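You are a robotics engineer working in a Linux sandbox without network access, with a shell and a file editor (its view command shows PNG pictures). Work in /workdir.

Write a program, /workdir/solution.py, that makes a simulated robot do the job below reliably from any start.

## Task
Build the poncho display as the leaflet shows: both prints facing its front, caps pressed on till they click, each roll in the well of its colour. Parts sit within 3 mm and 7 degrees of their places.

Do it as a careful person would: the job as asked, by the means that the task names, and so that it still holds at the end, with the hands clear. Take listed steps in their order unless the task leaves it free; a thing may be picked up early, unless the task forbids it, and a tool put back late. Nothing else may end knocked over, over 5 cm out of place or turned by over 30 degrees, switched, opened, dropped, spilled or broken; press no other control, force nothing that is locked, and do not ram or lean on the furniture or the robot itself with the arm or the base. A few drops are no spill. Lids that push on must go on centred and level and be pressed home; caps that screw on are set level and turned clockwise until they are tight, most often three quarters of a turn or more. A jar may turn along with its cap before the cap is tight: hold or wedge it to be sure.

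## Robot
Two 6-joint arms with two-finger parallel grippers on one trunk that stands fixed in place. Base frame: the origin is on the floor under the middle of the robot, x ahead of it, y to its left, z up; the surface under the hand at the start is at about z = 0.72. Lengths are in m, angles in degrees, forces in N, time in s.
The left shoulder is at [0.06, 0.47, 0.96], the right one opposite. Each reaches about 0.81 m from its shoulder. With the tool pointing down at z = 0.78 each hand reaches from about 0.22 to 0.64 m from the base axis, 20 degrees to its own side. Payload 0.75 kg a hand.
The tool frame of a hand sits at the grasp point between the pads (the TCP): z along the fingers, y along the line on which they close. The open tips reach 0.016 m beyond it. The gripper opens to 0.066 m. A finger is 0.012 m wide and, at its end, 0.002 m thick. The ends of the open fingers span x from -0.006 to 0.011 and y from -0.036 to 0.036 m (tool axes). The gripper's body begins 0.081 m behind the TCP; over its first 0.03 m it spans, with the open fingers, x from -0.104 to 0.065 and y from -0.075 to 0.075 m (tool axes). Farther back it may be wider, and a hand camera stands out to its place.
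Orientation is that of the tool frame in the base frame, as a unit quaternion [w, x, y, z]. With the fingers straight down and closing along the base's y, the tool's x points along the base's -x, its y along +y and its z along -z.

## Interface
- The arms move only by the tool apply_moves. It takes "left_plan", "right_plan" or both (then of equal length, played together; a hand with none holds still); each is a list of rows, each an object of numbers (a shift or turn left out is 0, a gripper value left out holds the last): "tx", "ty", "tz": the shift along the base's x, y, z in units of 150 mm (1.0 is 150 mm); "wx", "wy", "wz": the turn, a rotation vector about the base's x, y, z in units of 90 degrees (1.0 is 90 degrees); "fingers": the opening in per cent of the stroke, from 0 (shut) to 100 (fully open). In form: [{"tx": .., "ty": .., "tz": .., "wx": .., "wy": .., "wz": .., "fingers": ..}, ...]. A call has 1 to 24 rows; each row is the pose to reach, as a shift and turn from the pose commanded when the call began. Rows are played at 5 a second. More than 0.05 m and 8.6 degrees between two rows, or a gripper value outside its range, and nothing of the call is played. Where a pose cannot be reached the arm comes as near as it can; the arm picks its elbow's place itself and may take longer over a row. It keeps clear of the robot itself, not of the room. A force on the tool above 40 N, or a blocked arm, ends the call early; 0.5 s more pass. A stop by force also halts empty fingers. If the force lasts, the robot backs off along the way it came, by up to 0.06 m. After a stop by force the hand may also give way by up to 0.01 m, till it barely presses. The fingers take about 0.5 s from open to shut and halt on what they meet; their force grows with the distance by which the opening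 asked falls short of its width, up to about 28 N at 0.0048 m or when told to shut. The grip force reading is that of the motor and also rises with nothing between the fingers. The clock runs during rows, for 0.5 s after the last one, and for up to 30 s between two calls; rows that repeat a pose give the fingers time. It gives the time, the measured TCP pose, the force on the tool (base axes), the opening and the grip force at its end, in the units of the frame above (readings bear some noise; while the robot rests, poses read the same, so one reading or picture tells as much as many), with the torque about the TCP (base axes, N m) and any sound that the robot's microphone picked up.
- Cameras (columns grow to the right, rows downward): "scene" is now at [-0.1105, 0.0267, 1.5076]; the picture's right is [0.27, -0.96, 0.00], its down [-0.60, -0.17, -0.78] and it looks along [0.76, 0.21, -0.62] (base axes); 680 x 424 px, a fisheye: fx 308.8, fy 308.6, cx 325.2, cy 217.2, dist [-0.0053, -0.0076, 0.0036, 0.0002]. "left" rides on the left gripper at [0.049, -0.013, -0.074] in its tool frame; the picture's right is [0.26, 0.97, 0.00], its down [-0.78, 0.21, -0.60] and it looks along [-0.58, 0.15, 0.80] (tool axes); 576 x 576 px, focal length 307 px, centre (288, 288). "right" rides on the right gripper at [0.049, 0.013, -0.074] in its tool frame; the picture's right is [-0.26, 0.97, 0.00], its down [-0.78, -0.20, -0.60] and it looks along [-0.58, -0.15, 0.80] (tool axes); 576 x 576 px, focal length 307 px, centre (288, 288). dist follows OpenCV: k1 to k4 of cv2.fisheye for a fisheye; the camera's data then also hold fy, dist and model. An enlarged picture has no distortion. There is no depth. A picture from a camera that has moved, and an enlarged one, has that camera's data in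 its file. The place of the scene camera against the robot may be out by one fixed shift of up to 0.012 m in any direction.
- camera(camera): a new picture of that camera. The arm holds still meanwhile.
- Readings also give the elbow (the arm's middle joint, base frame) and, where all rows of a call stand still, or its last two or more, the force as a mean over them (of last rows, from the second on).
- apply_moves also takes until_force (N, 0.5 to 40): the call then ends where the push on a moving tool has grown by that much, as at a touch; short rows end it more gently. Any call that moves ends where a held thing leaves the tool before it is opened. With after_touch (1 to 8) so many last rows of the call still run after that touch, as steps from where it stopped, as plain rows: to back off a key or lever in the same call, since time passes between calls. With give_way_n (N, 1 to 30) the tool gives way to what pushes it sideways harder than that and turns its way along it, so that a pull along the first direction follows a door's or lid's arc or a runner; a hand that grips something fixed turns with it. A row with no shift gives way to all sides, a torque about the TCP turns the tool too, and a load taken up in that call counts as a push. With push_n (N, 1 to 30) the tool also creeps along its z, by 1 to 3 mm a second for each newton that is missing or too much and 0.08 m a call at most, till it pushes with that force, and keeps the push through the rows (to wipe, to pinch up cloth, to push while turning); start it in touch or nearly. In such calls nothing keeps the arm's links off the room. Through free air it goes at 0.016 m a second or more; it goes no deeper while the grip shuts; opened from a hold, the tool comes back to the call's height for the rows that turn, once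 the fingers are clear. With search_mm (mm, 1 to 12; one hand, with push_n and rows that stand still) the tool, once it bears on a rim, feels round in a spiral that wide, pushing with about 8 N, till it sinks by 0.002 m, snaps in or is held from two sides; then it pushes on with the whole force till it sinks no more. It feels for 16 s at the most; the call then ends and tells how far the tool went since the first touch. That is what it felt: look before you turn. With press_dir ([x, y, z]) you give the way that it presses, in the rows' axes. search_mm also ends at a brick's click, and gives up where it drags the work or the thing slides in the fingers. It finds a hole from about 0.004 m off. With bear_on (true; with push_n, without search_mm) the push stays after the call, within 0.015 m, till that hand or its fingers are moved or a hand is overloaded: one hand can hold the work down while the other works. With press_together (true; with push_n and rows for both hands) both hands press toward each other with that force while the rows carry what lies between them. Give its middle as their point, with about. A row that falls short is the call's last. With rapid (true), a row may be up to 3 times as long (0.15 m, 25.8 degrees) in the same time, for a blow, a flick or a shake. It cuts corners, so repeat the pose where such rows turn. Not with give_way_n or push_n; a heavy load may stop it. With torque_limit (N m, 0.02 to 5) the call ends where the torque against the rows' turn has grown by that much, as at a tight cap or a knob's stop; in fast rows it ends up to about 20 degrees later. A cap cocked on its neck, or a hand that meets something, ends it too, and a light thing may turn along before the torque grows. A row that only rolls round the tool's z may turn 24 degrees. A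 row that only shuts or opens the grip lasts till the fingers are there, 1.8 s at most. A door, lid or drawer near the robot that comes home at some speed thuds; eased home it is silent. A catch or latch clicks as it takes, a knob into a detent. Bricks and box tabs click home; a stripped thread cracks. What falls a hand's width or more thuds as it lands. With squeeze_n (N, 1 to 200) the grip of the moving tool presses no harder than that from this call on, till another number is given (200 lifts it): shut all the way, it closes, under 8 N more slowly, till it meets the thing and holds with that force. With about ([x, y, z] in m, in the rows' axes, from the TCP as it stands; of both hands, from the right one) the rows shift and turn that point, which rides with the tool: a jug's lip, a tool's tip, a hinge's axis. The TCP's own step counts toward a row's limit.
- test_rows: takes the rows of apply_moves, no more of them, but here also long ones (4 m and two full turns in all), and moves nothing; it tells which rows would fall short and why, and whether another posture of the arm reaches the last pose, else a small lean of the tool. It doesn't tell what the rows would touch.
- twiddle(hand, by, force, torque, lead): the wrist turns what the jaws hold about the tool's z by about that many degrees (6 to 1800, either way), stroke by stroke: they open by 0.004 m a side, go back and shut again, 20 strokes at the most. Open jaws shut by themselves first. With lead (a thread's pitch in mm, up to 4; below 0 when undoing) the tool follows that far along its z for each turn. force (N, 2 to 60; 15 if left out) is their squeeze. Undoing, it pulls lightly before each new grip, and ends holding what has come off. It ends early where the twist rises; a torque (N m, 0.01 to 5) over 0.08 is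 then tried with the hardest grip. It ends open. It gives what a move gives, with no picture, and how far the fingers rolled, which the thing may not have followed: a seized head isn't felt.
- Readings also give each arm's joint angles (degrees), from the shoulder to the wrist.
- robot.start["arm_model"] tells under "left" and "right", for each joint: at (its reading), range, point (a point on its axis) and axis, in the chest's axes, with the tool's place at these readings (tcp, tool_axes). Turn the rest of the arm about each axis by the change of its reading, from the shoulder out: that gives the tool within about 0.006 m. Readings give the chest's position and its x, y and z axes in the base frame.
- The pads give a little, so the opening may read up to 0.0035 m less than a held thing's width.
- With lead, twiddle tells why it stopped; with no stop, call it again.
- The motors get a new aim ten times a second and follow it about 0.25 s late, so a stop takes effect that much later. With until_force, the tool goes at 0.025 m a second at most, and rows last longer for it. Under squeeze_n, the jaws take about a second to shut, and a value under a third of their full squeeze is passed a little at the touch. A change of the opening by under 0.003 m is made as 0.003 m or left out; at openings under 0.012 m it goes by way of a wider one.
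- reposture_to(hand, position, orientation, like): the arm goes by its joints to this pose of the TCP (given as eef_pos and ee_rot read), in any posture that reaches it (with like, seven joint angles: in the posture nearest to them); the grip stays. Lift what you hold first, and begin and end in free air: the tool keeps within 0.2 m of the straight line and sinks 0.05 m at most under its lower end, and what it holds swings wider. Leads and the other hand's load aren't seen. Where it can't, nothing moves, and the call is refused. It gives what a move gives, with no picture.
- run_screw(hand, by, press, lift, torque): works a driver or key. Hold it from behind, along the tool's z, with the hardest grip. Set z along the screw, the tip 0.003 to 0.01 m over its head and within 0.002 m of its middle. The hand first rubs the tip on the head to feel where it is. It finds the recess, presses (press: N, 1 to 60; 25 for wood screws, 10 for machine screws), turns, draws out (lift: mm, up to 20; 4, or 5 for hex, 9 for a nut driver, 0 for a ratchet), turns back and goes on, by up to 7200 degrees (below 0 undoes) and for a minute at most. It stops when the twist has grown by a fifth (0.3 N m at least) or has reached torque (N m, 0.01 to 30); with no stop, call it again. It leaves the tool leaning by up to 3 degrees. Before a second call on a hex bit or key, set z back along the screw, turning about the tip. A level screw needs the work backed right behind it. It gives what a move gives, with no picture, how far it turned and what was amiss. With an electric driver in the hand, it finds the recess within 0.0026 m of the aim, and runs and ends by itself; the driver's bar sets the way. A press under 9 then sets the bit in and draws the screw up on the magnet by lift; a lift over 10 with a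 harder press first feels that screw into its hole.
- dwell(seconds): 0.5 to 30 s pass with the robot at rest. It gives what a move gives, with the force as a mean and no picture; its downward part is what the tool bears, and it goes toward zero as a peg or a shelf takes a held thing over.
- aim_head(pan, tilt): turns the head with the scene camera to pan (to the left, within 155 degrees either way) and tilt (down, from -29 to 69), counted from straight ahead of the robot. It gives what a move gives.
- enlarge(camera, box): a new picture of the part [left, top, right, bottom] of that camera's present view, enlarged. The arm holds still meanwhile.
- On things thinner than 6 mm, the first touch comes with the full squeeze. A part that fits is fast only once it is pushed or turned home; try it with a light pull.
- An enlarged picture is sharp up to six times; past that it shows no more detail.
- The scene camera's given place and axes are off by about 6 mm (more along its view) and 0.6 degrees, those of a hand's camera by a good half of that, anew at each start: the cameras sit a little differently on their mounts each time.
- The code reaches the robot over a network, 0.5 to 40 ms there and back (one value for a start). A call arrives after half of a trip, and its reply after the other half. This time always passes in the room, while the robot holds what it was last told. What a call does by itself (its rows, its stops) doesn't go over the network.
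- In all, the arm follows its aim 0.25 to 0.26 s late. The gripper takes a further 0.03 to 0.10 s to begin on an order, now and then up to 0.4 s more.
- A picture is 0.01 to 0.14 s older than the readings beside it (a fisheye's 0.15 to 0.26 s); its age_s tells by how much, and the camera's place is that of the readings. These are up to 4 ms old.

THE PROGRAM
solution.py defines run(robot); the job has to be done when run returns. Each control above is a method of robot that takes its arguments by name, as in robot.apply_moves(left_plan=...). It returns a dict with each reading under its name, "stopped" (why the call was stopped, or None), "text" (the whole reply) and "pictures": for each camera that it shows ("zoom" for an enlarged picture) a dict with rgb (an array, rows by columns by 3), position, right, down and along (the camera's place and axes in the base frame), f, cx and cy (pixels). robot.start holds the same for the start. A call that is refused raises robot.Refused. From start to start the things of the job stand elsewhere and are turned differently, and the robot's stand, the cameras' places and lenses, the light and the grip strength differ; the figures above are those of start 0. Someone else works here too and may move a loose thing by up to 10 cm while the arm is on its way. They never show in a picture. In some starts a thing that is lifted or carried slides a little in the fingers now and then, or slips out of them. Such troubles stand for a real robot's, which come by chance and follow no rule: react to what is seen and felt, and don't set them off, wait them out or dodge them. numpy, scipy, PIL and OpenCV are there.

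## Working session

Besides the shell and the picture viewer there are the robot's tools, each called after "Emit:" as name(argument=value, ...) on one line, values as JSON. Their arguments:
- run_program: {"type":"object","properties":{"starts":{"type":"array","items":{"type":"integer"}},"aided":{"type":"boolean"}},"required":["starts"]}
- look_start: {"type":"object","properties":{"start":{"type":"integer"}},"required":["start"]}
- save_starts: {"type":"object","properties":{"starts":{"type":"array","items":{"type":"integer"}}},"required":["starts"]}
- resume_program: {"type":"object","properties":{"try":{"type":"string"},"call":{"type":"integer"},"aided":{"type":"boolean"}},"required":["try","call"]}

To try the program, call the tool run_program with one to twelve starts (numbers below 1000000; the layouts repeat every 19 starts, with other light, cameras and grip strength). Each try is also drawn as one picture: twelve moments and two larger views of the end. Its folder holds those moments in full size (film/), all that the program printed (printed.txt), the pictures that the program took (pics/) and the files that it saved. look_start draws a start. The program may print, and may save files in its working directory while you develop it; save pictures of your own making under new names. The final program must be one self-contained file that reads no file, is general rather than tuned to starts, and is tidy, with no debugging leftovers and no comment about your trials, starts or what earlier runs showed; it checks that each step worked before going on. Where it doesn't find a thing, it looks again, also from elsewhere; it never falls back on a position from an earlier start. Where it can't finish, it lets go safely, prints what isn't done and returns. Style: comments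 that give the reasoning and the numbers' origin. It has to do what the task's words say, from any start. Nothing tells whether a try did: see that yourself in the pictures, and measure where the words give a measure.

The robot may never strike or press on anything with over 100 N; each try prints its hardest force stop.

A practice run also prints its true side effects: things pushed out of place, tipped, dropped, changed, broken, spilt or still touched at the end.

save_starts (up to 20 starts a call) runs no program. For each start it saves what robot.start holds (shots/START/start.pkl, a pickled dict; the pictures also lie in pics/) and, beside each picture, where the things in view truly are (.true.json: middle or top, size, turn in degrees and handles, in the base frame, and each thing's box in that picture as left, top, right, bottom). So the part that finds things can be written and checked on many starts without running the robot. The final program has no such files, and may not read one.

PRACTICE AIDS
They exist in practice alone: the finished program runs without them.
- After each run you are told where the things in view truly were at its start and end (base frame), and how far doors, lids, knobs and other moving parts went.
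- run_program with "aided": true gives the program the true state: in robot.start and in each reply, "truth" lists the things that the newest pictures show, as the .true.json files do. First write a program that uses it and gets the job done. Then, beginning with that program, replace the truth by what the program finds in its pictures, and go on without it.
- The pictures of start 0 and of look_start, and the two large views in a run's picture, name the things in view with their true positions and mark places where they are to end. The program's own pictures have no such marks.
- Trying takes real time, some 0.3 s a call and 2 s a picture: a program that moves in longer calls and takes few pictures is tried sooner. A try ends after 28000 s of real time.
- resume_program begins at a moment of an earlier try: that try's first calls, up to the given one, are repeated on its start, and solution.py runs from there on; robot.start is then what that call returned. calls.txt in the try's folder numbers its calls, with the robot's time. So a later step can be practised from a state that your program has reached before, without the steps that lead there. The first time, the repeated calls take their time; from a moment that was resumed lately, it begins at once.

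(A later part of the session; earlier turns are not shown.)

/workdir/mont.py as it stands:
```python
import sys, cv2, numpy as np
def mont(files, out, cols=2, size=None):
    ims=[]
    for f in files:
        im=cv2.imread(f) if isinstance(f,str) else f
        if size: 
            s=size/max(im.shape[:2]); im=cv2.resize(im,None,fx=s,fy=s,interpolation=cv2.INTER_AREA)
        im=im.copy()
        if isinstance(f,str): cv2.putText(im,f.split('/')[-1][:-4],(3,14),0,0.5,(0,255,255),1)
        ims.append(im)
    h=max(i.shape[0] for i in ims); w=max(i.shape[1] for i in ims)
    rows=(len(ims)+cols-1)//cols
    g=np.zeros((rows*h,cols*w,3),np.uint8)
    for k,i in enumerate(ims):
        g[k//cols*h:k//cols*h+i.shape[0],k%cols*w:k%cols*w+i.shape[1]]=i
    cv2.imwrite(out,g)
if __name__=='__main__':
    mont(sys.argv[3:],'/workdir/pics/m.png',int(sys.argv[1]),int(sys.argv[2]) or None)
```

View /workdir/pics/m1.png

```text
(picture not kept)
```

View /workdir/pics/m.png

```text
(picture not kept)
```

```bash
cd /workdir; python3 - <<'E'
import pickle,json,numpy as np,cv2
from mont import mont
ims=[]
for i in range(19):
    s=pickle.load(open(f'shots/{i}/start.pkl','rb')); t=json.load(open(f'shots/{i}/pics/000_scene.true.json'))['things']
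    b=[x for x in t if 'board' in x['name']][0]; p=[x for x in t if 'plinth' in x['name']][0]
    print(i,s['chest position'],s['chest axes'][0],s['chest axes'][2],b['centre'],b['foot_top_z'],p['centre'][:2],p['yaw'],np.round(s['pictures']['scene']['position'],3), s['pictures']['right']['f'])
    x0,y0,x1,y1=b['box']; im=s['pictures']['scene']['rgb'][max(0,y0-50):y1+10,max(0,x0-15):x1+15,::-1]; ims.append(np.ascontiguousarray(im))
mont(ims,'pics/m.png',4,390)
E
cat runs/007_start13/calls.txt | tail -8 | cut -c1-250; cat runs/004_start5/pics/009_right.json; cat runs/004_start5/pics/010_zoom.json
```

```text
0 [0.0, -0.0001, 0.9601] [1.0, 0.0004, 0.0] [0.0, 0.0, 1.0] [0.45, -0.013, 0.733] [0.72, 0.747] [0.493, 0.007] 82.0 [-0.11   0.027  1.508] 306.6
1 [0.0001, -0.0002, 0.9599] [1.0, 0.0, 0.0] [0.0, 0.0, 1.0] [0.45, 0.044, 0.733] [0.72, 0.747] [0.522, 0.04] -91.0 [-0.135  0.032  1.477] 306.6
2 [0.0003, -0.0001, 0.9601] [1.0, 0.0, 0.0] [0.0, 0.0, 1.0] [0.398, 0.012, 0.733] [0.72, 0.747] [0.456, 0.043] 84.0 [-0.145  0.002  1.464] 306.6
3 [0.0, -0.0001, 0.96] [1.0, 0.0004, 0.0] [0.0, 0.0, 1.0] [0.454, 0.04, 0.733] [0.72, 0.747] [0.487, 0.055] 75.0 [-0.146  0.014  1.464] 306.6
4 [-0.0001, 0.0001, 0.9601] [1.0, 0.0, 0.0] [0.0, 0.0, 1.0] [0.493, -0.042, 0.733] [0.72, 0.747] [0.543, -0.042] -90.0 [-0.107  0.007  1.507] 306.6
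5 [0.0001, -0.0001, 0.9599] [1.0, 0.0, 0.0] [0.0, 0.0, 1.0] [0.389, -0.01, 0.733] [0.72, 0.747] [0.439, -0.01] -90.0 [-0.114 -0.022  1.5  ] 306.6
6 [0.0, 0.0, 0.9599] [1.0, 0.0, 0.0] [0.0, 0.0, 1.0] [0.4, 0.01, 0.733] [0.72, 0.747] [0.496, 0.037] 104.0 [-0.122 -0.025  1.489] 306.6
7 [-0.0001, -0.0002, 0.96] [1.0, 0.0, 0.0] [0.0, 0.0, 1.0] [0.44, 0.093, 0.733] [0.72, 0.747] [0.486, 0.116] -60.0 [-0.127 -0.     1.479] 306.6
8 [-0.0001, 0.0, 0.9602] [1.0, 0.0, 0.0] [0.0, 0.0, 1.0] [0.5, 0.01, 0.733] [0.72, 0.747] [0.55, 0.01] -90.0 [-0.145  0.008  1.464] 306.6
9 [0.0, 0.0001, 0.9601] [1.0, 0.0, 0.0] [0.0, 0.0, 1.0] [0.396, 0.012, 0.733] [0.72, 0.747] [0.446, 0.01] -91.0 [-0.147  0.029  1.466] 306.6
10 [0.0, 0.0, 0.9601] [1.0, 0.0, 0.0] [0.0, 0.0, 1.0] [0.395, 0.055, 0.733] [0.72, 0.747] [0.419, 0.04] -90.0 [-0.136 -0.015  1.472] 306.6
11 [0.0, -0.0, 0.9598] [1.0, 0.0004, 0.0] [0.0, 0.0, 1.0] [0.45, 0.002, 0.733] [0.72, 0.747] [0.479, 0.024] 73.0 [-0.128 -0.002  1.478] 306.6
12 [0.0001, 0.0, 0.9601] [1.0, 0.0, 0.0] [0.0, 0.0, 1.0] [0.442, -0.052, 0.733] [0.72, 0.747] [0.548, -0.01] -88.0 [-0.126 -0.     1.479] 306.6
13 [0.0001, -0.0, 0.96] [1.0, 0.0, 0.0] [0.0, 0.0, 1.0] [0.404, -0.01, 0.733] [0.72, 0.747] [0.454, -0.01] -91.0 [-0.115  0.003  1.493] 306.6
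14 [0.0, -0.0, 0.96] [1.0, 0.0, 0.0] [0.0, 0.0, 1.0] [0.504, 0.048, 0.733] [0.72, 0.747] [0.567, 0.033] 70.0 [-0.113  0.043  1.514] 306.6
15 [0.0, -0.0002, 0.96] [1.0, 0.0004, 0.0] [0.0, 0.0, 1.0] [0.39, -0.017, 0.733] [0.72, 0.747] [0.46, -0.039] -86.0 [-0.129 -0.025  1.48 ] 306.6
16 [0.0001, 0.0, 0.96] [1.0, 0.0, 0.0] [0.0, 0.0, 1.0] [0.454, 0.018, 0.733] [0.72, 0.747] [0.504, 0.016] -92.0 [-0.146  0.013  1.464] 306.6
17 [-0.0002, -0.0, 0.96] [1.0, 0.0, 0.0] [0.0, 0.0, 1.0] [0.392, 0.0, 0.733] [0.72, 0.747] [0.489, -0.006] 109.0 [-0.113 -0.012  1.498] 306.6
18 [-0.0, 0.0, 0.9601] [1.0, 0.0, 0.0] [0.0, 0.0, 1.0] [0.488, -0.11, 0.733] [0.72, 0.747] [0.599, -0.077] -94.0 [-0.138  0.006  1.469] 306.6
250 179.6 s camera
251 183.9 s apply_moves
252 184.8 s apply_moves
253 184.8 s enlarge
254 184.8 s camera
255 188.4 s apply_moves
256 188.4 s enlarge
257 188.4 s camera
{"position": [0.2807, -0.089, 0.974], "right": [0.2566, 0.9666, -0.0036], "down": [0.7766, -0.204, 0.5962], "along": [0.5754, -0.1557, -0.8028], "f": 306.6, "cx": 288.0, "cy": 288.0, "age_s": 0.046}{"position": [0.2807, -0.089, 0.974], "right": [0.2566, 0.9666, -0.0036], "down": [0.7766, -0.204, 0.5962], "along": [0.5755, -0.1557, -0.8028], "f": 469.7, "cx": 288.0, "cy": 441.2, "age_s": 0.043}
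```

View /workdir/pics/m.png

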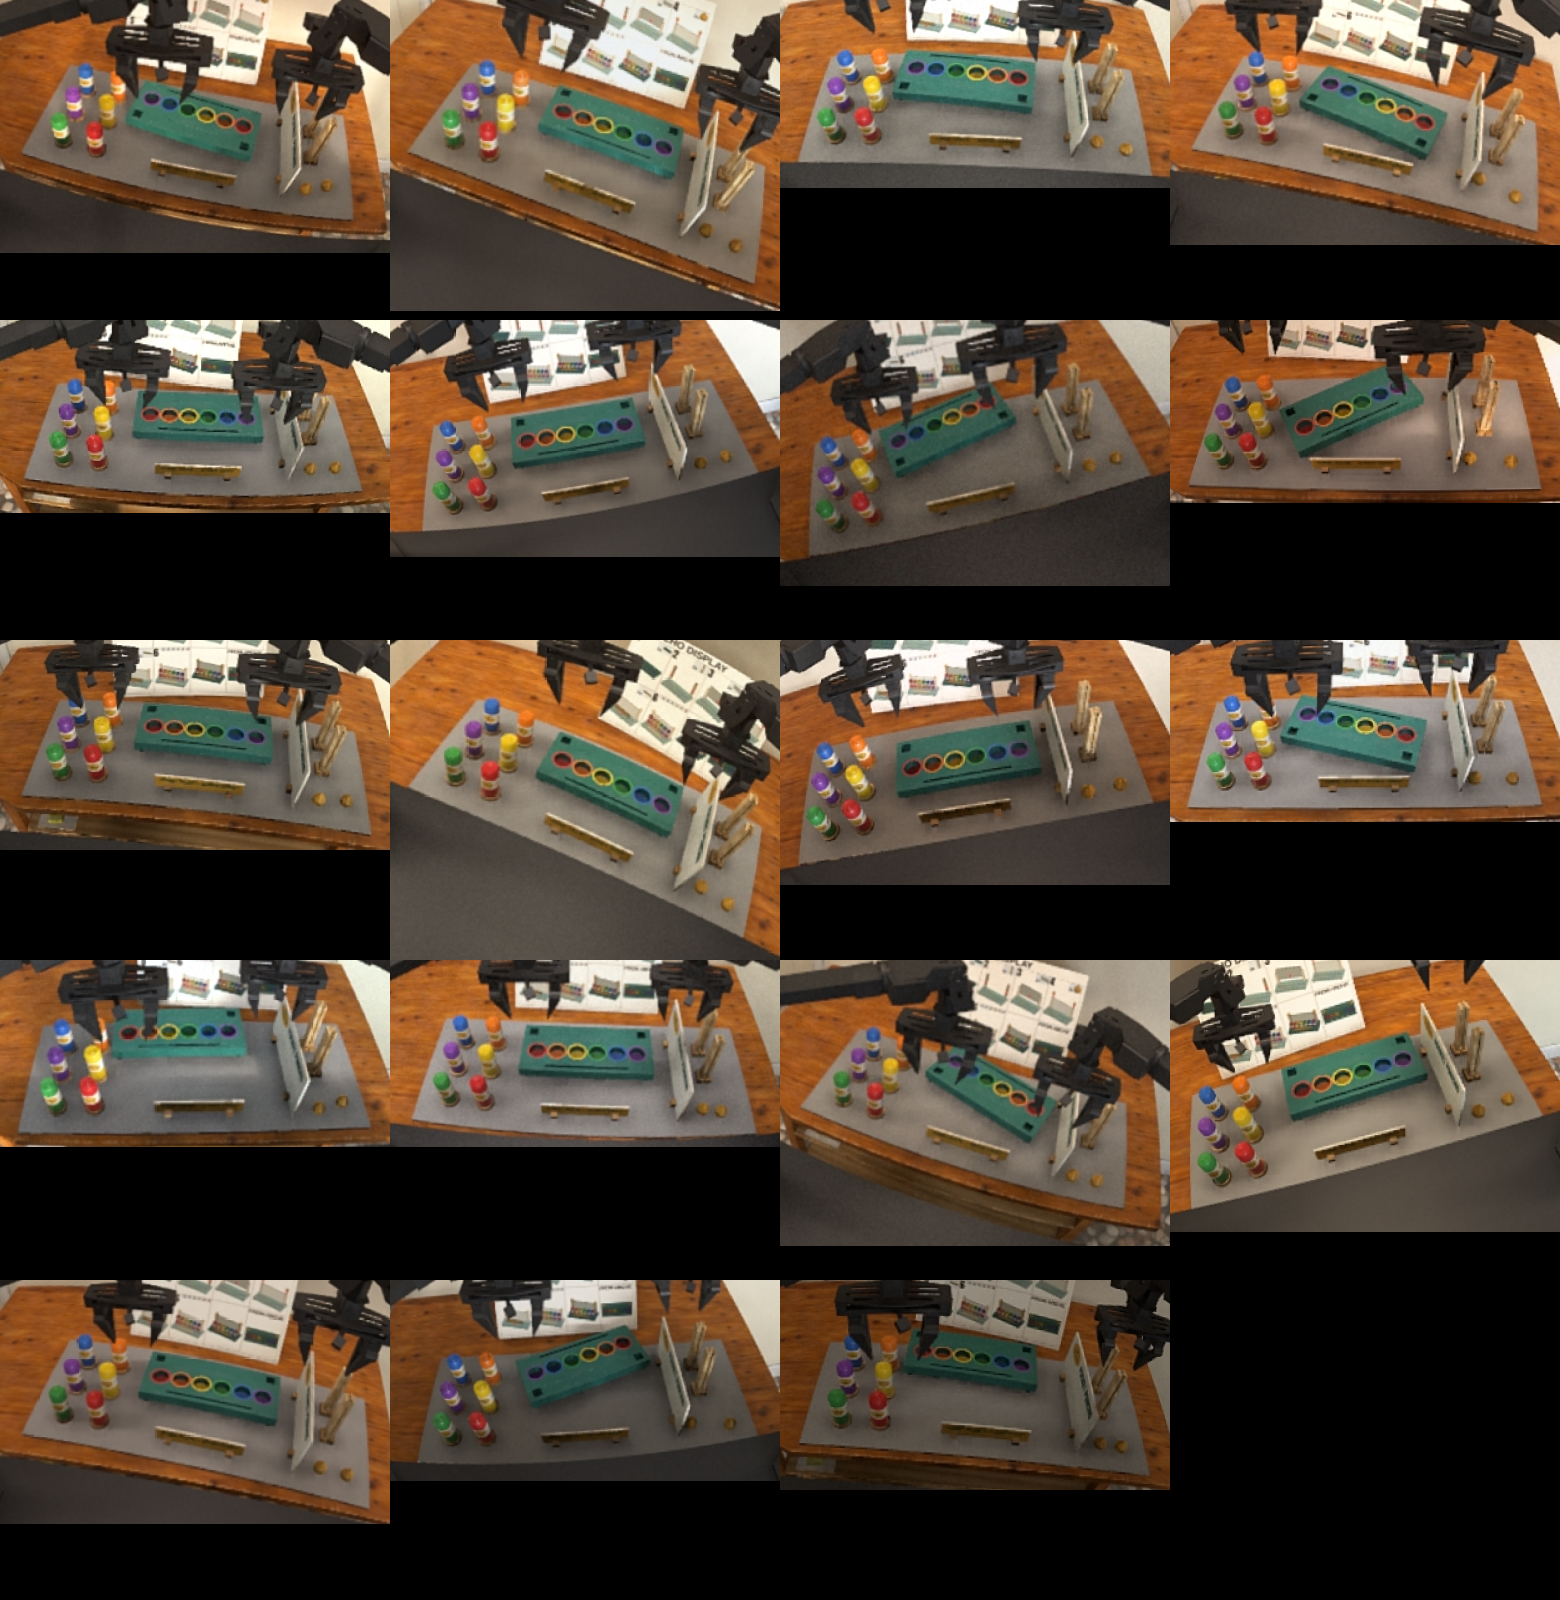

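```bash
cd /workdir; python3 - <<'E'
import pickle,json,numpy as np,cv2
np.set_printoptions(precision=2,suppress=True,linewidth=170)
def proj(p,P):
    C=(np.array(P)-p['position'])@np.column_stack([p['right'],p['down'],p['along']])
    r=np.hypot(C[:,0],C[:,1]); t=np.arctan2(r,C[:,2]); d=t*(1+sum(k*t**(2*i+2) for i,k in enumerate(p['dist'])))
    return np.c_[p['f']*d*C[:,0]/r+p['cx']-.5,p['fy']*d*C[:,1]/r+p['cy']-.5]
from collections import defaultdict
D=defaultdict(list)
for i in range(19):
    s=pickle.load(open(f'shots/{i}/start.pkl','rb')); t=json.load(open(f'shots/{i}/pics/000_scene.true.json'))['things']; p=s['pictures']['scene']; im=p['rgb'].astype(float)
    b=[x for x in t if 'board' in x['name']][0]['centre']
    g=np.array([[b[0]+x,b[1]+y,.729] for x in np.linspace(-.14,.15,20) for y in np.linspace(-.4,.4,40)]); u=proj(p,g).round().astype(int); c=im[u[:,1],u[:,0]]
    sat=1-c.min(1)/c.max(1); c=c[(sat<.35)&(c.max(1)>55)]; w=np.median(c,0); D['board'].append(w)
    for x in t:
        n=x['name']
        if 'board' in n: continue
        x0,y0,x1,y1=x['box']; c=im[max(y0-3,0):y1+3,x0-3:x1+3].reshape(-1,3)/w
        hsv=cv2.cvtColor(c[None].astype(np.float32),cv2.COLOR_RGB2HSV)[0]; h,sa,v=hsv.T
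        H={'red':0,'orange':25,'yellow':50,'green':120,'blue':215,'purple':285}
        k=n.split()[0]
        if k in H: m=(np.abs((h-H[k]+180)%360-180)<(12 if H[k]<60 else 30))&(sa>.4)&(v>.8)
        elif 'plinth' in n: m=(np.abs(h-165)<30)&(sa>.3)
        elif 'cap' in n or 'strip' in n: m=(sa>.5)
        elif 'post' in n: m=(v>1.15)&(sa<.6)&(sa>.1)
        else: m=(v>1.0)&(sa<.3)&(sa>.06)
        if m.sum()>3: D[n].append(np.median(hsv[m],0))
    g=np.array([[b[0]+.19,b[1]+y,.72] for y in np.linspace(-.4,.4,40)]); u=proj(p,g).round().astype(int); c=im[u[:,1],u[:,0]]/w
    hsv=cv2.cvtColor(c[None].astype(np.float32),cv2.COLOR_RGB2HSV)[0]; D['table'].append(np.median(hsv[hsv[:,1]>.6],0))
for k,v in D.items():
    v=np.array(v)
    if 'red' in k: v[:,0]=(v[:,0]+180)%360-180
    print(k.ljust(20),len(v),np.nanmin(v,0),np.nanmedian(v,0),np.nanmax(v,0))
E
python3 - <<'E'
import pickle
for f in ['runs/004_start5','runs/006_start9','runs/007_start13']:
    L=pickle.load(open('/workdir/'+f+'/log.pkl','rb'))
    print(f,[(e.get('cam'),e.get('tag'),e.get('box')) for e in L if 'pic' in e][:30])
E
```

```text
runs/004_start5 [('scene', '', None), ('scene', '', [260, 190, 400, 300]), ('scene', '', [370, 170, 480, 300]), ('right', '', None), ('right', '', [100, 0, 476, 300]), ('right', '', None), ('right', '', [100, 0, 476, 300]), ('right', '', None), ('right', '', [100, 0, 476, 300]), ('right', '', None), ('right', '', [100, 0, 476, 300]), ('right', '', None), ('right', '', [188, 80, 388, 280]), ('right', '', None), ('right', '', [188, 180, 388, 380]), ('right', '', None), ('right', '', [188, 180, 388, 380]), ('scene', '', [330, 170, 480, 320])]
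runs/006_start9 [('scene', 'plinth', [250, 170, 410, 330]), ('right', 'pose', None), ('right', 'pose', None), ('right', 'pose', None), ('right', 'pose', None), ('right', 'pose', None), ('right', 'pose', None), ('right', 'pose', None), ('right', 'pose', None), ('right', 'pose', None), ('right', 'pose', None), ('right', 'pose', None), ('right', 'pose', None), ('right', 'sweep', None), ('right', 'sweep', None), ('right', 'sweep', None), ('right', 'sweep', None), ('right', 'sweep', None), ('right', 'sweep', None), ('right', 'sweep', None), ('right', 'sweep', None), ('right', 'sweep', None), ('right', 'sweep', None), ('right', 'sweep', None), ('right', 'sweep', None), ('right', 'sweep', None), ('right', 'sweep', None), ('right', 'sweep', None), ('right', 'sweep', None), ('right', 'sweep', None)]
runs/007_start13 [('scene', '', None), ('scene', 'grip', [332, 213, 492, 373]), ('right', '', None), ('scene', 'grip', [331, 212, 491, 372]), ('right', '', None), ('scene', 'grip', [351, 207, 511, 367]), ('right', '', None), ('scene', 'grip', [297, 210, 457, 370]), ('right', '', None)]Traceback (most recent call last):
  File "<stdin>", line 17, in <module>
KeyError: 'box'
```

```bash
cd /workdir; cat > col.py <<'E'
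import pickle,json,numpy as np,cv2
np.set_printoptions(precision=2,suppress=True,linewidth=170)
def proj(p,P):
    C=(np.array(P)-p['position'])@np.column_stack([p['right'],p['down'],p['along']])
    r=np.hypot(C[:,0],C[:,1]); t=np.arctan2(r,C[:,2]); d=t*(1+sum(k*t**(2*i+2) for i,k in enumerate(p['dist'])))
    return np.c_[p['f']*d*C[:,0]/r+p['cx']-.5,p['fy']*d*C[:,1]/r+p['cy']-.5]
from collections import defaultdict
D=defaultdict(list)
for i in range(19):
    s=pickle.load(open(f'shots/{i}/start.pkl','rb')); t=json.load(open(f'shots/{i}/pics/000_scene.true.json'))['things']; p=s['pictures']['scene']; im=p['rgb'].astype(float)
    b=[x for x in t if 'board' in x['name']][0]['centre']
    g=np.array([[b[0]+x,b[1]+y,.729] for x in np.linspace(-.14,.15,20) for y in np.linspace(-.4,.4,40)]); u=proj(p,g).round().astype(int); c=im[u[:,1],u[:,0]]
    sat=1-c.min(1)/c.max(1); c=c[(sat<.35)&(c.max(1)>55)]; w=np.median(c,0); D['board'].append(w)
    for x in t:
        n=x['name']
        if 'board' in n or 'box' not in x: continue
        x0,y0,x1,y1=x['box']; c=im[max(y0-3,0):y1+3,x0-3:x1+3].reshape(-1,3)/w
        hsv=cv2.cvtColor(c[None].astype(np.float32),cv2.COLOR_RGB2HSV)[0]; h,sa,v=hsv.T
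        H={'red':0,'orange':25,'yellow':50,'green':120,'blue':215,'purple':285}
        k=n.split()[0]
        if k in H: m=(np.abs((h-H[k]+180)%360-180)<(12 if H[k]<60 else 30))&(sa>.4)&(v>.8)
        elif 'plinth' in n: m=(np.abs(h-165)<30)&(sa>.3)
        elif 'cap' in n or 'strip' in n: m=(sa>.5)
        elif 'post' in n: m=(v>1.15)&(sa<.6)&(sa>.1)
        else: m=(v>1.0)&(sa<.3)&(sa>.06)
        if m.sum()>3: D[n].append(np.median(hsv[m],0))
    g=np.array([[b[0]+.19,b[1]+y,.72] for y in np.linspace(-.4,.4,40)]); u=proj(p,g).round().astype(int); c=im[u[:,1],u[:,0]]/w
    hsv=cv2.cvtColor(c[None].astype(np.float32),cv2.COLOR_RGB2HSV)[0]; D['table'].append(np.median(hsv[hsv[:,1]>.6],0))
for k,v in D.items():
    v=np.array(v)
    if 'red' in k: v[:,0]=(v[:,0]+180)%360-180
    print(k.ljust(20),len(v),np.nanmin(v,0),np.nanmedian(v,0),np.nanmax(v,0))
E
python3 col.py; python3 mont.py 4 400 runs/007_start13/pics/2{74,77,82,85}_zoom.png runs/007_start13/pics/2{75,78}_right.png runs/004_start5/pics/026_zoom.png runs/004_start5/pics/034_zoom.png
```

```text
board                19 [76. 72. 65.] [121. 106.  96.] [144. 133. 127.]
display plinth       19 [171.04   0.44   0.83] [173.53   0.46   0.97] [179.4    0.49   1.13]
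display sign         19 [32.09  0.07  1.17] [45.42  0.11  1.31] [181.85   0.15   1.44]
shelf strip          19 [37.05  0.65  0.47] [39.97  0.7   0.74] [41.6   0.78  1.07]
grooved post         37 [32.47  0.18  1.21] [35.67  0.31  1.31] [46.41  0.42  1.59]
red poncho roll      19 [-5.47  0.66  1.16] [1.81 0.7  1.43] [3.44 0.76 1.79]
orange poncho roll   19 [25.42  0.7   1.22] [27.07  0.75  1.47] [28.38  0.82  1.85]
yellow poncho roll   19 [46.76  0.62  1.2 ] [49.52  0.69  1.58] [53.51  0.75  2.07]
green poncho roll    19 [123.74   0.51   0.99] [126.37   0.54   1.19] [134.13   0.58   1.59]
blue poncho roll     19 [219.68   0.65   1.01] [220.83   0.68   1.5 ] [222.13   0.71   1.96]
purple poncho roll   19 [263.99   0.54   1.12] [270.97   0.56   1.29] [276.45   0.6    1.76]
drop cap             38 [36.55  0.61  0.61] [38.    0.64  1.06] [39.65  0.71  1.4 ]
table                19 [25.58  0.63  1.1 ] [27.46  0.71  1.38] [219.62   0.77   1.76]
poncho display leaflet 9 [45.33  0.08  1.2 ] [156.36   0.12   1.49] [217.71   0.17   2.77]
```

```bash
cd /workdir; grep -rh -i "short\|STOP" runs/*/printed.txt | sort | uniq -c | sort -rn | head -8 | cut -c1-330; grep -n "def run" -A45 e3.py | cut -c1-190 | head -70; nproc; python3 -c "import numpy, scipy, cv2, sys; print(numpy.__version__, scipy.__version__, cv2.__version__, sys.version)"
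```

```text
      1 {'stopped': None, 'time_s': 0.0, 'left_eef_pos': [0.3127, 0.1652, 1.0892], 'left_ee_rot': [-0.004, 0.001, 1.0, 0.006], 'left_ft_force': [-1.4, -0.3, -0.1], 'left_wrist_torque': [-0.02, 0.01, 0.0], 'left_grip_width': 0.066, 'left_grip_force': 0.1, 'left_joint angles': [50.3, 8.2, 0.0, 74.0, 0.0, 98.7, 50.2], 'left_elbow':
      1 dict_keys(['stopped', 'text', 'time_s', 'left_eef_pos', 'left_ee_rot', 'left_ft_force', 'left_wrist_torque', 'left_grip_width', 'left_grip_force', 'left_joint angles', 'left_elbow', 'right_eef_pos', 'right_ee_rot', 'right_ft_force', 'right_wrist_torque', 'right_grip_width', 'right_grip_force', 'right_joint angles', 'righ
      1 dict_keys(['stopped', 'text', 'taken', 'truth', 'pictures'])
      1 STOP stopped in row 8 (left hand): the arm was blocked; the commanded pose is now the measured one
      1 STOP stopped in row 5 (left hand): the arm was blocked; the commanded pose is now the measured one
      1 STOP stopped in row 4 (left hand): the arm was blocked; the commanded pose is now the measured one
      1 STOP stopped in row 3 (left hand): the force on the tool passed its limit at 42 N (the readings are from after the stop); the commanded pose is now the measured one
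      1 STOP stopped in row 3 (left hand): the force on the tool passed its limit at 40 N (the readings are from after the stop); the commanded pose is now the measured one
1:def run(robot):
2-    b = Bot(robot)
3-    b.move('left', [0.25, 0.40, 1.08]); b.move('right', [0.25, -0.40, 1.08])
4-    b.note(robot.aim_head(pan=0, tilt=50))
5-    b.pic('scene', [250, 170, 410, 330], tag='plinth')
6-    P = np.array(things(robot, 'plinth')[0]['centre'])
7-    for h in ('right', 'left'):
8-        s = SG[h]
9-        p0 = np.array([.3, -s * .25, 1.0]); R0 = tool(0, 0)
10-        b.note(robot.reposture_to(hand=h, position=list(p0), orientation=[0, 0, 1, 0])); b.p[h], b.R[h] = p0, R0
11-        b.show(h, 'rep'); b.extra()
12-        for dx, y, z, hd, tl in [(-.12, .10, .95, 0, 0), (-.08, .08, .93, 45, 20), (-.02, .12, .94, 90, 20), (-.05, .15, .99, 90, 0), (-.02, .2, .94, 135, -10), (-.15, .10, .95, -45, 0),
13-                                 (-.1, .02, .93, 0, 20), (-.1, .1, .93, 45, 40), (-.02, .1, .93, 90, 40), (-.15, .15, .93, 0, 30), (-.15, .15, 1.02, 20, -10), (-.12, .10, .95, 0, 0)]:
14-            p = np.array([P[0] + dx, -s * y, z]); R = tool(s * hd, tl)
15-            if ik(h, p, R) is None or ik(h, p, R)[2] < .6: p[0] -= .05
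16-            b.move(h, p, R, hold=1); b.show(h); b.pic(h, tag='pose')
17-        q0 = ik(h, b.p[h], b.R[h])
18-        for k, a in enumerate([.4, .8, 1.2, 1.6, 2, 2.4, 2.8, 2.4, 2, 1.6, 1.2, .8, .4, 0, -.4, -.8, -.4, 0, .4, .8, 1.2, 1.6]):
19-            p, R = fk(h, q0 + np.radians(a) * np.array([1, 1, -1, 1, 1, 1]))
20-            b.move(h, p, R)
21-            if h == 'right' or k % 3 == 0: b.pic(h, tag='sweep')
22-            else: b.log.append(dict(tag='sweep', pic=None, cam=h, state={k: v for k, v in b.last.items() if k not in ('pictures', 'text', 'truth')}, cmd=(dict(b.p), dict(b.R))))
23-        b.move(h, [.25, -s * .4, 1.08], tool(0, 0))
24-    b.save()
2
2.3.5 1.16.1 4.12.0 3.13.15 (main, Aug  5 2026, 12:25:43) [GCC 15.3.0]
```

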